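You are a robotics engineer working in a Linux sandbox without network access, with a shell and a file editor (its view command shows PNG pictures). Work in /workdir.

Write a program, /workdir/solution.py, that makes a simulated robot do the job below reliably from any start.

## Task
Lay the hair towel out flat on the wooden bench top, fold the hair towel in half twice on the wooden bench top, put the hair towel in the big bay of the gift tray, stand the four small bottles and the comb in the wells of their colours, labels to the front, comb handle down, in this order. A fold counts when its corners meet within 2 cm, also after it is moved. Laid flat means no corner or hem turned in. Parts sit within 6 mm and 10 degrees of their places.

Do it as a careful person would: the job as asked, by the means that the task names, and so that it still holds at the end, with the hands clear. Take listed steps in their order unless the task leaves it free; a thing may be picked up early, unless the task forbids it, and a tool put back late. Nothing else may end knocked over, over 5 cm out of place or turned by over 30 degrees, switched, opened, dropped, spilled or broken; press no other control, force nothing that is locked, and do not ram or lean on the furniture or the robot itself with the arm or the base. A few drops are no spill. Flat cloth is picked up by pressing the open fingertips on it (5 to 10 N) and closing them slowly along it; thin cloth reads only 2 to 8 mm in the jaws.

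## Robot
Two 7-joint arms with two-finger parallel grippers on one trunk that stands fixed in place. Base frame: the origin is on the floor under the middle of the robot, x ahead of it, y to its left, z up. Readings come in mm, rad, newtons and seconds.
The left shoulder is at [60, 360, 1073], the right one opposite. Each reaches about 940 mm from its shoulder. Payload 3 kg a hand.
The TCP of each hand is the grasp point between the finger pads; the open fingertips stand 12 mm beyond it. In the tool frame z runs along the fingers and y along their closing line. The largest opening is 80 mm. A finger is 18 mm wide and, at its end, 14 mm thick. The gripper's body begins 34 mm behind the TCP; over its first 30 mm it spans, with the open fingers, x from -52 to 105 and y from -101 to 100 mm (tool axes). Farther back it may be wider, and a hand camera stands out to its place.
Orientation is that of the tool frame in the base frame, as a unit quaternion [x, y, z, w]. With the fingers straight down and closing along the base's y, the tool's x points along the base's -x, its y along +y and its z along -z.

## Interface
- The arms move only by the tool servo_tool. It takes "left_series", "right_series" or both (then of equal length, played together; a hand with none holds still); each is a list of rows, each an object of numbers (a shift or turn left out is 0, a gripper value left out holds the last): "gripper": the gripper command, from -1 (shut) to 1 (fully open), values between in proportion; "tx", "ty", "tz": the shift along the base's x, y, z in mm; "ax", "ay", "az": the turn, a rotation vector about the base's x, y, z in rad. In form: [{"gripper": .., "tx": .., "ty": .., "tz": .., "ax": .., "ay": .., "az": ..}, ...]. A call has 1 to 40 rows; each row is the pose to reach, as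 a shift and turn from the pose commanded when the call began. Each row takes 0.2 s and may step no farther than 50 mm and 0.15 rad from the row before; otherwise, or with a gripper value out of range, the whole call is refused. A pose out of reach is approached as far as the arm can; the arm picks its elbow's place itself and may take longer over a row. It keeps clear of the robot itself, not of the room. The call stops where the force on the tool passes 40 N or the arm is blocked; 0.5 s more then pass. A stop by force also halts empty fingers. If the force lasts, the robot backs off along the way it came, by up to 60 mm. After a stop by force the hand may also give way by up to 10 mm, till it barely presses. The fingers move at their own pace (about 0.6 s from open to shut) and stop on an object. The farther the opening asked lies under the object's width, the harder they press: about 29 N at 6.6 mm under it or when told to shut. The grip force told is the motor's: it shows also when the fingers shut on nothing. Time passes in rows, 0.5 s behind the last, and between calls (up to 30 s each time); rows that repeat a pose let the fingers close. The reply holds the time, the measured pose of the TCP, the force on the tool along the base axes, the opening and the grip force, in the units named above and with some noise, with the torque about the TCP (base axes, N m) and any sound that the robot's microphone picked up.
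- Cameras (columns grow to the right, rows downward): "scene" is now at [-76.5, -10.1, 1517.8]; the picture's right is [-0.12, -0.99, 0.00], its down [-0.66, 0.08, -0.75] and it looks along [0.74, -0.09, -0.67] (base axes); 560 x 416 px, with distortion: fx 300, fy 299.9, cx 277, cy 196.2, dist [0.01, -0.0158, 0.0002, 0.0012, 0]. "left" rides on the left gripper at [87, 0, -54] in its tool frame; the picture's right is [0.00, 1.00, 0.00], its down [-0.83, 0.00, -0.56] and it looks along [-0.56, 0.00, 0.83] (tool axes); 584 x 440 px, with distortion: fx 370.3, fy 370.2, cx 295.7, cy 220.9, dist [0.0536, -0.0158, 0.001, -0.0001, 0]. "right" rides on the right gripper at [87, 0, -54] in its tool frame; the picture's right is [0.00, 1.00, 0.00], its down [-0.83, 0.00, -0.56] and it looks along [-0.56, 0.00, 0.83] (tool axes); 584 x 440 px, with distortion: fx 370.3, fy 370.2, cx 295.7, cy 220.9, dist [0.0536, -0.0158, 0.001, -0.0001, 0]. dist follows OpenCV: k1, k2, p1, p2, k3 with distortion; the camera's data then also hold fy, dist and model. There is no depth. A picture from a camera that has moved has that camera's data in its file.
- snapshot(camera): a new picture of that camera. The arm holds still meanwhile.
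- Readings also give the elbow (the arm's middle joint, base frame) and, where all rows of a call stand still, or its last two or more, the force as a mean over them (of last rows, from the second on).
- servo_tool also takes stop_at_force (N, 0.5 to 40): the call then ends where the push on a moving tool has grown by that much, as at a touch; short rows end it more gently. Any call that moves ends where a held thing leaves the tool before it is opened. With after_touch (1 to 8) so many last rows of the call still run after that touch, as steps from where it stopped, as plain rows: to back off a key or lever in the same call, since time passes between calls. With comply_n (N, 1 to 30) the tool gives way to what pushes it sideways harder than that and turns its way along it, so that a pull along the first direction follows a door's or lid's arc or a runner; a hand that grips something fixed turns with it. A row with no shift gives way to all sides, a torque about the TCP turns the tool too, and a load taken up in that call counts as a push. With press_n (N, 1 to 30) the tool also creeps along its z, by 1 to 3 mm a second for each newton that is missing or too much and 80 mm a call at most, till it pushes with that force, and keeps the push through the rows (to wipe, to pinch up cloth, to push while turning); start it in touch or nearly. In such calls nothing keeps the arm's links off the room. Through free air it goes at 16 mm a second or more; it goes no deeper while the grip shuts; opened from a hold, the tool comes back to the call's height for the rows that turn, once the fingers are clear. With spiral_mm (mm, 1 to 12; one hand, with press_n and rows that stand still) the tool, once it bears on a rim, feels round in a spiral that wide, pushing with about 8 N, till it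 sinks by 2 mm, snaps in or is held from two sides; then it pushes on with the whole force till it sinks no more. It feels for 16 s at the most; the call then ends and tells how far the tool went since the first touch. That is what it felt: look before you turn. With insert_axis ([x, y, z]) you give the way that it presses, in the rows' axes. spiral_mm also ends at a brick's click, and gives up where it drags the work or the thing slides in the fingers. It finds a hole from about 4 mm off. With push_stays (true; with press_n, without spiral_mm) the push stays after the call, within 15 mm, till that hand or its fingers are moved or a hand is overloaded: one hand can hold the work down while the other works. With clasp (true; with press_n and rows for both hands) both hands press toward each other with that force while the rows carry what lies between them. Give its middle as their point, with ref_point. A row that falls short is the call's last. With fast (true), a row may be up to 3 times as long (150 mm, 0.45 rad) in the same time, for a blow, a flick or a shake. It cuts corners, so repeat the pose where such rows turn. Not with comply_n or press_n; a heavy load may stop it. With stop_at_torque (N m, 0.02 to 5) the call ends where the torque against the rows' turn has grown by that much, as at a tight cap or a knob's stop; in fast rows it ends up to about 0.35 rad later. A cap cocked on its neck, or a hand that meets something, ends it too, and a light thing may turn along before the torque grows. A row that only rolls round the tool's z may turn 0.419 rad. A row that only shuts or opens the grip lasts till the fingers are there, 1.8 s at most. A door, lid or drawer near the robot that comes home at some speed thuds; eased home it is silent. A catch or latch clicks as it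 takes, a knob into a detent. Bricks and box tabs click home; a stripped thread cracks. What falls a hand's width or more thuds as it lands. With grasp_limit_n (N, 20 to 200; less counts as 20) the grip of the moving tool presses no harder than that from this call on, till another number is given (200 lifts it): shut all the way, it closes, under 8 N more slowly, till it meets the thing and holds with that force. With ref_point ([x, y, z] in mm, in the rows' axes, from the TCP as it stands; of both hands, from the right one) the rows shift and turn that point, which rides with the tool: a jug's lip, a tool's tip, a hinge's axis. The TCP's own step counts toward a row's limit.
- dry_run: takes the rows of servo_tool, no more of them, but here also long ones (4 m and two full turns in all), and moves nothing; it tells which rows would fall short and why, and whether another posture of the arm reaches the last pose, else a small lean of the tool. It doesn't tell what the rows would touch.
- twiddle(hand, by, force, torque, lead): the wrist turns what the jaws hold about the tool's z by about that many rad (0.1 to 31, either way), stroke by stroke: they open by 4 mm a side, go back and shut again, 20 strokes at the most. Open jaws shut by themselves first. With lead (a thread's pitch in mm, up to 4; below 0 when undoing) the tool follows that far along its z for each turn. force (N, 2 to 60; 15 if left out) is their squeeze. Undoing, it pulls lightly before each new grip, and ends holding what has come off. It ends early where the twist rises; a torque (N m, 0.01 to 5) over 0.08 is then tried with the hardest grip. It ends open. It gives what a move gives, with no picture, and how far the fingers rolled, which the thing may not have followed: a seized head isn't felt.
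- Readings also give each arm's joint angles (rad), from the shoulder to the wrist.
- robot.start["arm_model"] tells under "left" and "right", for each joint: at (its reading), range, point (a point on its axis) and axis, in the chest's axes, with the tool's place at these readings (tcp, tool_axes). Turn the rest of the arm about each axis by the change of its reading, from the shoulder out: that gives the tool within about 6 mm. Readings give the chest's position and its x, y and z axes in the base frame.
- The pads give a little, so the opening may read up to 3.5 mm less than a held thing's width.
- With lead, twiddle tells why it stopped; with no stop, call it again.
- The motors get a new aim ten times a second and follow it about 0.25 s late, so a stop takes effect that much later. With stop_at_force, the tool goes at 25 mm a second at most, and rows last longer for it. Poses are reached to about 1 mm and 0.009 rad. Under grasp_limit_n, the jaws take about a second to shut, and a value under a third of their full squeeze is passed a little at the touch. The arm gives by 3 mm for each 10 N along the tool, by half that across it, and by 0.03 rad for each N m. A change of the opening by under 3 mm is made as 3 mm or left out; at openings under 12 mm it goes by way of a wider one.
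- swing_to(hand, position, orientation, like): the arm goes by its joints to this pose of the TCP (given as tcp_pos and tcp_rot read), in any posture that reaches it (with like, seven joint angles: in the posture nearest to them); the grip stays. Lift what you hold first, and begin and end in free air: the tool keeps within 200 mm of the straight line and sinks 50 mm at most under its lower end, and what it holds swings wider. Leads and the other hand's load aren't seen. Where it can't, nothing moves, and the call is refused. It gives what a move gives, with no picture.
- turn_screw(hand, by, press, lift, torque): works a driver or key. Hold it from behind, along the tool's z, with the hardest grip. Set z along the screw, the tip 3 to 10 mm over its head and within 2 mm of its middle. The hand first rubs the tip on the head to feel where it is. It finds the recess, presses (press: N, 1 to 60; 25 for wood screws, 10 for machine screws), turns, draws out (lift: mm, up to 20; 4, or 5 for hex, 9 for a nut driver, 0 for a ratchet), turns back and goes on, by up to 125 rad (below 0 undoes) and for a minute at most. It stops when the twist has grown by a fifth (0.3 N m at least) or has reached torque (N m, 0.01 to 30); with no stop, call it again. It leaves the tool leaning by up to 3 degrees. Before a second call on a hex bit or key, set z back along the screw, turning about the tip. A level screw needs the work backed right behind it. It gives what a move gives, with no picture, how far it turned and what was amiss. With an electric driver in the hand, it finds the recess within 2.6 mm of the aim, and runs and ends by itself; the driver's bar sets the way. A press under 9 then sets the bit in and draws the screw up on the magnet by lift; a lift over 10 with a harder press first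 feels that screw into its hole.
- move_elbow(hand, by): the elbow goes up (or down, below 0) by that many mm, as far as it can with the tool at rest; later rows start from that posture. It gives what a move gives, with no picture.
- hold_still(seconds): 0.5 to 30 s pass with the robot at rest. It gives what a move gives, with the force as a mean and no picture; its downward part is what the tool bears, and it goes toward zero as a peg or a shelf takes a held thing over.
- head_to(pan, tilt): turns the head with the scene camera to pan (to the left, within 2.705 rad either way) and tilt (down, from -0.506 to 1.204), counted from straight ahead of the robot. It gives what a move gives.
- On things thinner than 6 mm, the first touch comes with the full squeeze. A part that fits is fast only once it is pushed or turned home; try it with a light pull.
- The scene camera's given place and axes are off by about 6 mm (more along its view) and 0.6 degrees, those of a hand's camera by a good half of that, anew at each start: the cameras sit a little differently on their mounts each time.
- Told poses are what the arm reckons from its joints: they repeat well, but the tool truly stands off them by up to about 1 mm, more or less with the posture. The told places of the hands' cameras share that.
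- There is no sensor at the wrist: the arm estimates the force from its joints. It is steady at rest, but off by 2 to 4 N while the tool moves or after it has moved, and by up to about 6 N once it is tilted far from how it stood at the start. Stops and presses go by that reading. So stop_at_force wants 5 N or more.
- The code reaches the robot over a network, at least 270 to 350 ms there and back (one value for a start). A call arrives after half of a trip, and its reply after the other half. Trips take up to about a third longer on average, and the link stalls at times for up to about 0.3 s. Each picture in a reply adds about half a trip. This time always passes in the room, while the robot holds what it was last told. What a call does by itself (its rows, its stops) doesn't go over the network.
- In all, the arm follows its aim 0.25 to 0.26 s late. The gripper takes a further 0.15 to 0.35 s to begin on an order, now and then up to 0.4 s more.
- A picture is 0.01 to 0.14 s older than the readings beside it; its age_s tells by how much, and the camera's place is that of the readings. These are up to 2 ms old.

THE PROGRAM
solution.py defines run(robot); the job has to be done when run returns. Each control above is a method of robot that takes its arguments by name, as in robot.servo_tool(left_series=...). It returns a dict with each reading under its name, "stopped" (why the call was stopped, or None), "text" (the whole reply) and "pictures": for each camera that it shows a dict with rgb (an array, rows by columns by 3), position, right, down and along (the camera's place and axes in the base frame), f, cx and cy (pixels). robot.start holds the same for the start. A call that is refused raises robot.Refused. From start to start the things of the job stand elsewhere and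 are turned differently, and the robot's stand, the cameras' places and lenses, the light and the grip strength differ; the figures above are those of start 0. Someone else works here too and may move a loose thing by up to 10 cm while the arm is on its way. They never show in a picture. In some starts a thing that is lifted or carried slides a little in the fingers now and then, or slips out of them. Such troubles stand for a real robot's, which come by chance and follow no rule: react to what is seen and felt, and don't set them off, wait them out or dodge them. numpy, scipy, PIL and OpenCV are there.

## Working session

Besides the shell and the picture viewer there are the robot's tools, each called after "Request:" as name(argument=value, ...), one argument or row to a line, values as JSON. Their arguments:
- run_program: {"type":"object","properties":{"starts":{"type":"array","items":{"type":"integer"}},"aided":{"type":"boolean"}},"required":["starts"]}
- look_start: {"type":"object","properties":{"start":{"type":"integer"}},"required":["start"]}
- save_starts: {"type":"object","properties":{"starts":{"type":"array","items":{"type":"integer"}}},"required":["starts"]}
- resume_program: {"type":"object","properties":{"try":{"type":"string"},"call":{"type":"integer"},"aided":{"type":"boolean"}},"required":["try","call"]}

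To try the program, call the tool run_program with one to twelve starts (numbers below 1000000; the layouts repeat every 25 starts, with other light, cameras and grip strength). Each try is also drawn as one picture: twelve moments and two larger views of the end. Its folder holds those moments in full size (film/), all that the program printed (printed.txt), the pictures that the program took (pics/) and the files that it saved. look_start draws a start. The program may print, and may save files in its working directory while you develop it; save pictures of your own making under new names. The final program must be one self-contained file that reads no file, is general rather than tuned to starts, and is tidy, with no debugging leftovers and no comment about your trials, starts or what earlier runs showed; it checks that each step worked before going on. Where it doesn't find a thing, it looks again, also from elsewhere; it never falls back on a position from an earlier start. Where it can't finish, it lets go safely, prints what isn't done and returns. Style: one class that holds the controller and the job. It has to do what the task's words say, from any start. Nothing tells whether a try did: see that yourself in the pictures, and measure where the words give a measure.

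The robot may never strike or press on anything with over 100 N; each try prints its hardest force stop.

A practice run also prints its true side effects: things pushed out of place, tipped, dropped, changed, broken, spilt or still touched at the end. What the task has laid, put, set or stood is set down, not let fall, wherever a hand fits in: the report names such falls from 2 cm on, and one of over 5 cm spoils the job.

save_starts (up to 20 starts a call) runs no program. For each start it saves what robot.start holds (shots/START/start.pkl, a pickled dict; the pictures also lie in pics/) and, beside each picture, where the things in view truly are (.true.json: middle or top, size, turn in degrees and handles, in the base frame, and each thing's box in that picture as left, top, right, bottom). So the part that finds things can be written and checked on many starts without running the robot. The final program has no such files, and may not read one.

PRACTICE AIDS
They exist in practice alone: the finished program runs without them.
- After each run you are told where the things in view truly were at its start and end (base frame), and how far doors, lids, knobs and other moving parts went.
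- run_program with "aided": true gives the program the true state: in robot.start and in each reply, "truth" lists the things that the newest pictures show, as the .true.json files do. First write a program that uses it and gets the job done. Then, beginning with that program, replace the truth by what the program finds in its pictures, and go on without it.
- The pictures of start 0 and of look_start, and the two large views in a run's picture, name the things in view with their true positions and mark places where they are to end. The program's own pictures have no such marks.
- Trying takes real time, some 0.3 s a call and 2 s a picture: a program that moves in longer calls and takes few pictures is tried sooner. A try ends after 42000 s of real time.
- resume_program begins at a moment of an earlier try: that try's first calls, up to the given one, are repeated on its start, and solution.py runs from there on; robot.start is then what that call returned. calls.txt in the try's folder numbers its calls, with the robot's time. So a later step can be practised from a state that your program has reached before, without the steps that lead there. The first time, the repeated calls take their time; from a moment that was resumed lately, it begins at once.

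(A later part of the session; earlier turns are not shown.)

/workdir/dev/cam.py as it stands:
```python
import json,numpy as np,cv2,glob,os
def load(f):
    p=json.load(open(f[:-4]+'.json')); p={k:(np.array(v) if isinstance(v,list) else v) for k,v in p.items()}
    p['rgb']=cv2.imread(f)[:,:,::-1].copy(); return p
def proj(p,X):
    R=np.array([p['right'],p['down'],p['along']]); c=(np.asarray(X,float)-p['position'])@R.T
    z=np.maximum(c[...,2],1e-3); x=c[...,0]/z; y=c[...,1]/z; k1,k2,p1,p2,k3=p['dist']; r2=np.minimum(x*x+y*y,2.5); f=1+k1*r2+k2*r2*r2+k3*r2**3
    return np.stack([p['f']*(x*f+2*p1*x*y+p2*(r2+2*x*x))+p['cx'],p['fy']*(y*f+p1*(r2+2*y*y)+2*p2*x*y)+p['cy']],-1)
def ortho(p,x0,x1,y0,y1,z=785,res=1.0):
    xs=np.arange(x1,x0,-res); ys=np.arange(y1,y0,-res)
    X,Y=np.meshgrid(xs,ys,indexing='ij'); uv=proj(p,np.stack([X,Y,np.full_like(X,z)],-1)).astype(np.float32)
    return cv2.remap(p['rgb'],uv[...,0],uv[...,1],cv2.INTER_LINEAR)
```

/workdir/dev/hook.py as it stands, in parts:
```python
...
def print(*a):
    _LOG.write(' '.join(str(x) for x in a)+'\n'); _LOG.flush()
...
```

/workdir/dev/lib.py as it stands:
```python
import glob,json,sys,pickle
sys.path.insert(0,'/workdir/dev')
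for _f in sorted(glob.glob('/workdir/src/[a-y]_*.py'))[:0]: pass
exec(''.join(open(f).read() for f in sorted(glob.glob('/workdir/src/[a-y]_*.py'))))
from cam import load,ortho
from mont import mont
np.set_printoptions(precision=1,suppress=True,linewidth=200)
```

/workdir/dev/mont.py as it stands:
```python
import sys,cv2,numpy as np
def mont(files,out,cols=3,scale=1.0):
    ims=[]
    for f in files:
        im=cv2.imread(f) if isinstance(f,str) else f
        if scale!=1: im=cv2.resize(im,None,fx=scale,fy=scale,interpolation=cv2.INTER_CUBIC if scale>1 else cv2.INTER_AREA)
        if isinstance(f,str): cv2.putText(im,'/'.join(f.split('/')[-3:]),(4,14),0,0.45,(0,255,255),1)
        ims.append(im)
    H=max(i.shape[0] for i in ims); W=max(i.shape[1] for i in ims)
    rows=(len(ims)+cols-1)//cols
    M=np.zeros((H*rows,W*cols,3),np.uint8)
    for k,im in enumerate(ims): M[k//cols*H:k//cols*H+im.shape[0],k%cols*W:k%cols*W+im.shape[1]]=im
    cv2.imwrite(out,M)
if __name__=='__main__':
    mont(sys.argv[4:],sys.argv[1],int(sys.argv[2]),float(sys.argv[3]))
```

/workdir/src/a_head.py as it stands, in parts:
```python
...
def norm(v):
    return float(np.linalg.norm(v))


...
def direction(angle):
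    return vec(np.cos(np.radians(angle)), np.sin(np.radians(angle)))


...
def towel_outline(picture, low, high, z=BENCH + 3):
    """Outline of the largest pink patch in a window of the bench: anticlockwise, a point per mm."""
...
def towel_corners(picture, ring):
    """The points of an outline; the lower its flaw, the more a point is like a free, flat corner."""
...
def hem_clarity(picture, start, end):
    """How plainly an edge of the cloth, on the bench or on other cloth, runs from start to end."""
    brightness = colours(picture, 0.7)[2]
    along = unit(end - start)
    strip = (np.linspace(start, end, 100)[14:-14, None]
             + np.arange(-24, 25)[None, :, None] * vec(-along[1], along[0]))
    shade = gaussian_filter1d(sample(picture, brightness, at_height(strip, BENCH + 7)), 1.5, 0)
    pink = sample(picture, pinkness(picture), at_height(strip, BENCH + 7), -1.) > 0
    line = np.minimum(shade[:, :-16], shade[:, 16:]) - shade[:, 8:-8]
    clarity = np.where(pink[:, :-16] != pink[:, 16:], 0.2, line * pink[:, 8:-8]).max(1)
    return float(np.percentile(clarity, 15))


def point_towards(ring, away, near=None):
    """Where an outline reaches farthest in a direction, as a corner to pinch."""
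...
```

View /tmp/a.png

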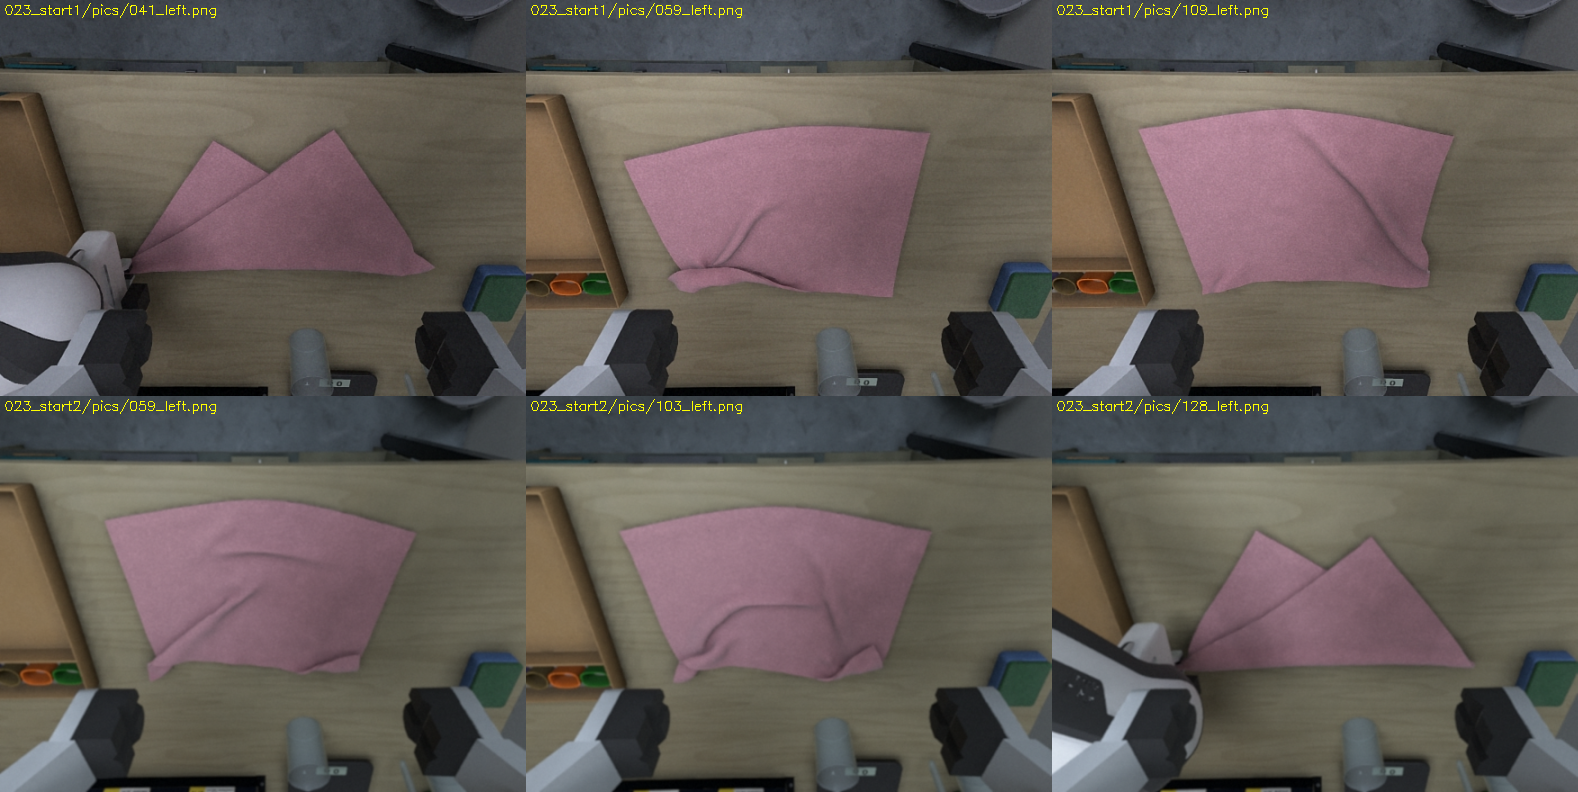

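```bash
cd /workdir; r=runs/023_start; python3 dev/mont.py /tmp/a.png 3 0.8 ${r}1/pics/134_left.png ${r}2/pics/132_left.png ${r}6/pics/047_left.png ${r}6/pics/025_right.png ${r}6/pics/060_right.png ${r}6/pics/087_right.png; grep -E "survey \[right|pinch_corners" ${r}6/log.txt | cut -c1-200
```

```text
#14 t31 pinch_corners [{left:<594,226 -85 a97 f1.6>}] -> None | w 8.2 79.9 | [[776, 137, 783], [636, 98, 783], [595, 218, 840], [672, 38, 783]] 0.19
#18 t46 survey [right] -> [pic arr] | w 8.2 79.9 | [[692, 10, 788], [564, 252, 787], [687, 479, 860], [683, 216, 783]] 0.39
#23 t60 pinch_corners [{right:<681,12 113 a91 finf>}] -> None | w 8.2 4.8 | [[687, 23, 843], [565, 252, 788], [688, 479, 860], [684, 212, 783]] 0.36
#39 t100 pinch_corners [{left:<582,232 -7 a91 f0.7>}] -> None | w 4.4 79.6 | [[804, -102, 787], [605, 230, 843], [795, 416, 785], [606, 115, 783]] 0.57
#43 t116 survey [right] -> [pic arr] | w 3.7 79.6 | [[646, 235, 783], [695, 473, 865], [663, 338, 783], [627, 316, 783]] 0.26
#47 t126 survey [right] -> [pic arr] | w 3.7 79.6 | [[700, 191, 818], [650, 169, 1188], [637, 211, 948], [585, 55, 925]] 0.14
#47 t126 pinch_corners [{right:<986,522 -114 a47 finf>}] -> !! the corner is out of reach | w 3.7 79.6 | [[700, 191, 818], [650, 169, 1188], [637, 211, 948], [585, 55, 925]] 0.14
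#60 t155 pinch_corners [{left:<594,244 -71 a78 f1.8>}] -> None | w 4.8 79.6 | [[715, 165, 783], [606, 226, 843], [673, 216, 785], [573, 41, 783]] 0.25
#64 t170 survey [right] -> [pic arr] | w 4.4 79.6 | [[682, 198, 783], [694, 469, 864], [669, 314, 783], [553, 6, 783]] 0.56
#69 t181 pinch_corners [{right:<551,6 71 a70 finf>}] -> None | w 4.4 4.8 | [[681, 198, 783], [694, 469, 864], [669, 314, 783], [558, 17, 827]] 0.51
#86 t231 pinch_corners [{left:<828,411 -115 a40 f24.7> right:<593,62 9 a88 f0.3>}] -> None | w 8.5 4.8 | [[613, 56, 837], [796, 386, 853], [604, 243, 783], [820, -96, 797]] 0.51
```

View /tmp/a.png

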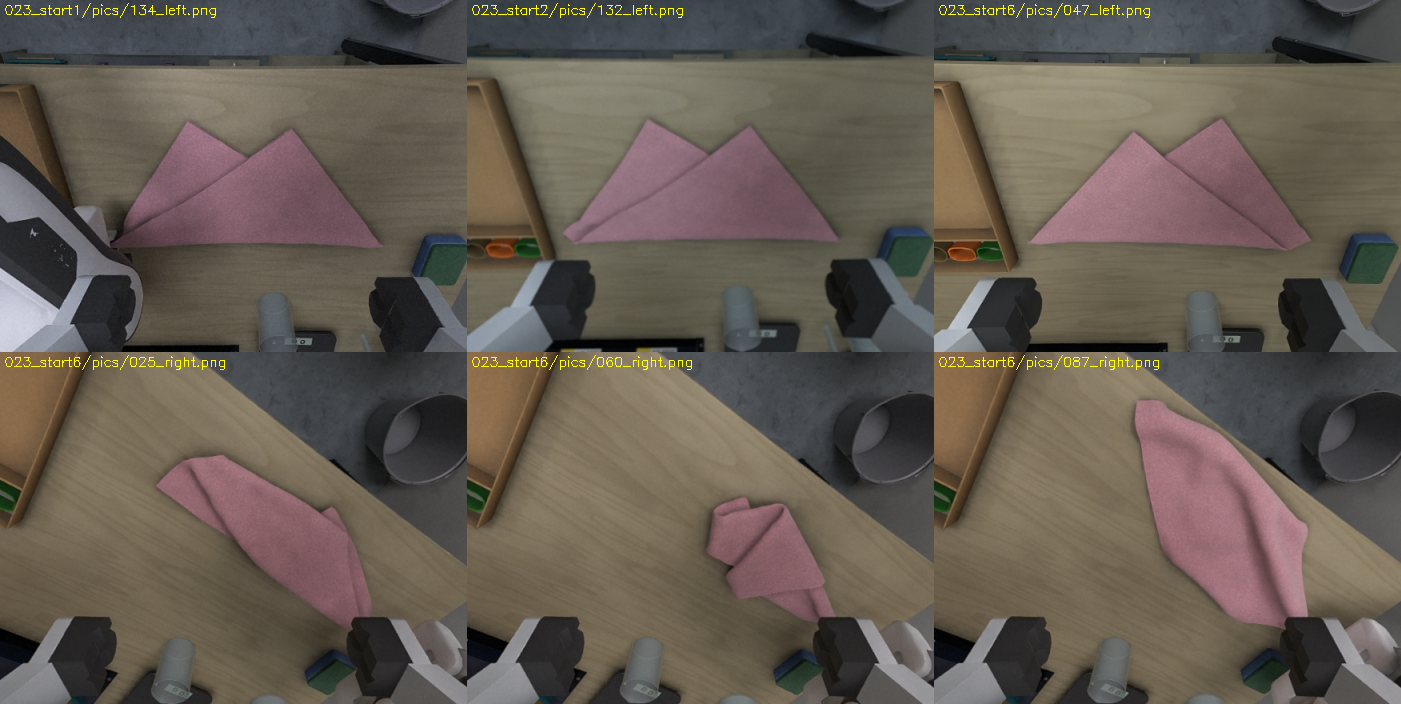

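```bash
cd /workdir; cat > /tmp/t.py <<'E'
exec(open('/workdir/dev/lib.py').read())
fs={0:['069','112','117'],1:['041','086','091','134'],2:['041','087','128','132'],6:['042','047','102','107']}
for s,l in fs.items():
  for n in l:
    p=load(f'runs/023_start{s}/pics/{n}_left.png'); ring=towel_outline(p,(435,-400),(960,600)); cs=towel_corners(p,ring)
    ap=sorted([c for c in cs if c.flaw<5 and c.tip[0]<650],key=lambda c:c.tip[1])
    L=point_towards(ring,direction(70)); R=point_towards(ring,direction(-70))
    print(s,n,[ (round(norm(a.tip-b.tip)),round(hem_clarity(p,a.tip,b.tip),3)) for a,b in ((ap[0],L),(ap[-1],R))],L.tip,R.tip)
E
python3 /tmp/t.py
```

```text
0 069 [(412, 0.006), (396, 0.162)] [835.8 302.9] [ 836.1 -190.4]
0 112 [(415, 0.14), (389, -0.002)] [831.7 314. ] [ 817.7 -179.5]
0 117 [(415, 0.143), (416, 0.003)] [832.1 314.6] [ 833.5 -201.9]
1 041 [(410, 0.005), (412, 0.159)] [815.5 427.4] [833.5 -82.3]
1 086 [(429, 0.162), (439, -0.001)] [836.5 430.8] [ 844.8 -111.4]
1 091 [(430, 0.15), (427, 0.003)] [837.1 430.9] [ 836.8 -101.4]
1 134 [(423, 0.01), (413, 0.161)] [834.4 423.8] [846.8 -93.3]
2 041 [(403, 0.001), (397, 0.136)] [795.9 417.3] [811.6 -75.6]
2 087 [(412, 0.004), (391, 0.134)] [814.7 408.6] [812.6 -76.6]
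2 128 [(408, 0.008), (385, 0.139)] [821.8 404.9] [828.  -84.3]
2 132 [(409, 0.006), (390, 0.129)] [822. 405.] [815.2 -99. ]
6 042 [(381, 0.0), (405, 0.006)] [823.  412.6] [830.7 -91.9]
6 047 [(381, -0.001), (418, 0.001)] [822.7 413.4] [ 829.1 -108.8]
6 102 [(427, 0.173), (403, -0.001)] [837.  412.6] [831.7 -92.2]
6 107 [(427, 0.171), (416, -0.003)] [837.1 412.9] [ 841.5 -100.9]
```

```bash
cd /workdir; sed -i 's/np.linspace(start, end, 100)\[14:-14, None\]/np.linspace(start, end, 100)[14:66, None]/; s/np.arange(-24, 25)\[None, :, None\]/np.arange(-30, 31)[None, :, None]/' src/a_head.py; python3 /tmp/t.py
```

```text
0 069 [(412, 0.006), (396, 0.163)] [835.8 302.9] [ 836.1 -190.4]
0 112 [(415, 0.146), (389, 0.003)] [831.7 314. ] [ 817.7 -179.5]
0 117 [(415, 0.145), (416, 0.006)] [832.1 314.6] [ 833.5 -201.9]
1 041 [(410, 0.009), (412, 0.164)] [815.5 427.4] [833.5 -82.3]
1 086 [(429, 0.189), (439, 0.007)] [836.5 430.8] [ 844.8 -111.4]
1 091 [(430, 0.174), (427, 0.006)] [837.1 430.9] [ 836.8 -101.4]
1 134 [(423, 0.013), (413, 0.157)] [834.4 423.8] [846.8 -93.3]
2 041 [(403, 0.005), (397, 0.139)] [795.9 417.3] [811.6 -75.6]
2 087 [(412, 0.006), (391, 0.14)] [814.7 408.6] [812.6 -76.6]
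2 128 [(408, 0.008), (385, 0.144)] [821.8 404.9] [828.  -84.3]
2 132 [(409, 0.008), (390, 0.13)] [822. 405.] [815.2 -99. ]
6 042 [(381, 0.168), (405, 0.009)] [823.  412.6] [830.7 -91.9]
6 047 [(381, 0.166), (418, 0.007)] [822.7 413.4] [ 829.1 -108.8]
6 102 [(427, 0.174), (403, 0.004)] [837.  412.6] [831.7 -92.2]
6 107 [(427, 0.172), (416, 0.002)] [837.1 412.9] [ 841.5 -100.9]
```

```bash
cd /workdir; for r in 018 019 021 022; do echo $r; grep -v "^mv" runs/${r}_start13/log.txt | cut -c1-200; done; python3 dev/mont.py /tmp/a.png 4 0.65 $(ls runs/018_start13/pics/*.png | tail -8) $(ls runs/019_start13/pics/*.png | tail -8)
```

```text
018
J [0.211, 0.401, -0.077, 2.381, 0.073, 0.314, -1.496] [0.291, 0.581, 0.257, 2.059, -0.354, 0.492, -0.756]
shut [[588.0, 298.0, 795.0], [587.0, -43.0, 795.0]] 89.8 ([[840, -82, 783], [837, 336, 783], [576, 323, 796], [581, -70, 783]], 0.93, 798.0) w 7.9 4.1 g 11.5 40.3 F [-1.2, -0.1, 5.7] [-3.4, -1.0, 7.4]
over ([[840, -81, 783], [839, 336, 783], [784, 333, 811], [796, -81, 797]], 0.5, 811.0) w 7.7 4.0 g 10.6 40.5 F [-0.2, -1.3, -0.3] [-1.8, 1.9, 2.4]
J [0.106, 0.927, -0.045, 1.337, 0.051, 0.88, -1.525] [0.264, 1.189, 0.251, 0.888, -0.269, 1.026, -1.082]
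open ([[841, -80, 783], [839, 336, 783], [830, 328, 827], [832, -77, 814]], 0.5, 827.0) w 39.7 40.0 g 0.1 0.0 F [-0.6, 0.9, -0.6] [-1.0, -2.0, 0.3]
up ([[841, -80, 783], [839, 336, 783], [850, 336, 790], [848, -80, 797]], 0.51, 799.0) w 39.7 40.0 g 0.0 0.1 F [0.1, 1.2, -1.9] [-1.0, -2.6, 1.3]
top ([[841, -80, 783], [839, 336, 783], [850, 336, 790], [848, -80, 797]], 0.51, 799.0) w 79.8 80.0 g 0.1 0.1 F [1.1, 1.3, -0.8] [-1.3, -1.7, 0.7]
gaps [[], [416], [416, 11], [7, 416, 416]]
019
shut [[775.0, 284.0, 797.0]] 115.1 ([[841, -80, 783], [812, 319, 783], [828, 326, 789], [848, -80, 797]], 0.48, 809.0) w 8.0 80.0 g 20.2 0.1 F [-0.6, 0.7, 5.6] [-0.9, -1.6, -1.2]
shut [[775.0, 284.0, 797.0]] 116.2 ([[841, -80, 783], [812, 319, 783], [828, 326, 789], [848, -80, 797]], 0.48, 809.0) w 8.0 80.0 g 20.9 0.1 F [-0.5, 0.6, 5.6] [-1.0, -1.6, -1.1]
mid ([[841, -80, 783], [817, 223, 915], [835, 227, 923], [848, -80, 797]], 0.36, 943.0) w 7.8 80.0 g 19.3 0.0 F [1.1, 1.4, -1.8] [-0.5, -1.4, -1.2]
over ([[841, -80, 783], [820, 9, 808], [839, 12, 820], [849, -80, 795]], 0.25, 837.0) w 7.8 80.0 g 19.6 0.0 F [-1.1, 0.4, -0.7] [-0.9, -1.4, -0.9]
open ([[841, -80, 783], [839, -76, 819], [848, -92, 818], [850, -80, 793]], 0.25, 845.0) w 49.6 80.0 g 0.0 0.0 F [0.6, -0.3, -0.5] [-1.1, -1.8, -0.6]
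top ([[841, -80, 783], [842, -82, 805], [849, -100, 794], [850, -80, 789]], 0.27, 824.0) w 79.6 80.0 g 0.0 0.0 F [1.7, 0.5, -2.6] [0.8, -1.6, -0.6]
gaps [[], [2], [22, 19], [9, 8, 20]]
021
gaps rel [[1, -2, 22], [8, -20, 11], [9, 0, 6]] max 21.5
pressed [781.   10.  807.8] ([[841, -80, 783], [842, -82, 806], [849, -99, 794], [850, -80, 789]], 0.27, 824.0) w 69.6 80.0 g 0.1 0.0 F [-0.4, 2.3, 2.2] [-1.1, -0.1, -0.6]
gaps rel [[1, -2, 23], [8, -19, 11], [9, 0, 6]] max 20.6
turned ([[593, -7, 783], [591, -6, 806], [574, -15, 793], [593, -15, 789]], 0.27, 822.0) w 69.6 80.0 g 0.1 0.1 F [2.5, -0.1, 2.3] [-1.0, 0.0, -1.0]
gaps rel [[-2, 1, 23], [-19, -8, 10], [0, -8, 6]] max 20.6
dragged ([[500, -4, 778], [496, -4, 804], [479, -12, 788], [499, -13, 786]], 0.26, 820.0) w 69.6 80.0 g 0.1 0.0 F [1.7, 1.3, 1.3] [-0.7, -0.5, -0.7]
gaps rel [[-4, 0, 26], [-21, -8, 10], [-1, -9, 8]] max 22.5
top ([[499, -4, 777], [493, -4, 803], [478, -12, 787], [497, -12, 786]], 0.27, 818.0) w 79.6 80.0 g 0.1 0.1 F [-1.3, 0.7, -0.1] [-0.3, -1.1, -0.4]
gaps rel [[-6, 0, 26], [-21, -8, 10], [-2, -8, 9]] max 22.5
022
gaps rel [[-6, 0, 26], [-21, -8, 10], [-2, -8, 9]] max 22.5
J [-0.068, -0.258, -0.169, 2.41, -0.051, 0.99, -0.99] [0.981, 0.592, -0.197, 2.07, -1.806, 0.494, 0.958]
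gaps rel [[-6, 0, 26], [-21, -8, 10], [-2, -8, 9]] max 22.5
shut ([[498, 0, 789], [507, -1, 825], [482, -9, 809], [499, -9, 795]], 0.26, 825.0) w 79.6 8.7 g 0.1 40.3 F [0.0, 0.5, 0.1] [-0.4, -0.5, 0.9]
gaps rel [[9, -1, 36], [-16, -9, 20], [1, -9, 6]] max 26.2
hang ([[750, -296, 1019], [799, -292, 1035], [768, -309, 1048], [766, -309, 1023]], 0.08, 1048.0) w 79.6 8.5 g 0.0 39.9 F [1.0, 1.2, -0.5] [-1.1, -0.6, -1.2]
gaps rel [[49, 4, 16], [18, -13, 29], [16, -13, 4]] max 49.2
J [-0.068, -0.258, -0.169, 2.41, -0.051, 0.991, -0.99] [0.035, 0.585, 0.157, 1.37, -0.098, 1.187, -1.365]
laid ([[569, -298, 815], [596, -301, 843], [566, -309, 843], [570, -308, 821]], 0.25, 845.0) w 79.6 8.5 g 0.1 40.0 F [-0.3, 1.4, 0.3] [-0.2, -1.6, 0.6]
gaps rel [[27, -3, 28], [-3, -11, 28], [1, -10, 6]] max 31.0
J [-0.068, -0.258, -0.169, 2.41, -0.051, 0.991, -0.99] [0.176, 0.382, -0.016, 2.409, -0.354, 0.103, -1.059]
open ([[546, -300, 802], [556, -303, 832], [535, -306, 825], [545, -307, 812]], 0.25, 836.0) w 79.6 39.5 g 0.0 0.1 F [0.6, 1.9, 0.2] [-0.6, -1.4, -0.9]
gaps rel [[10, -3, 30], [-11, -6, 23], [-1, -7, 10]] max 21.2
top ([[542, -301, 787], [551, -307, 820], [537, -311, 822], [542, -309, 800]], 0.26, 822.0) w 79.6 79.5 g 0.0 0.1 F [0.5, -0.4, -1.8] [-1.9, -1.9, -0.2]
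gaps rel [[9, -6, 33], [-5, -10, 35], [0, -8, 13]] max 14.6
```

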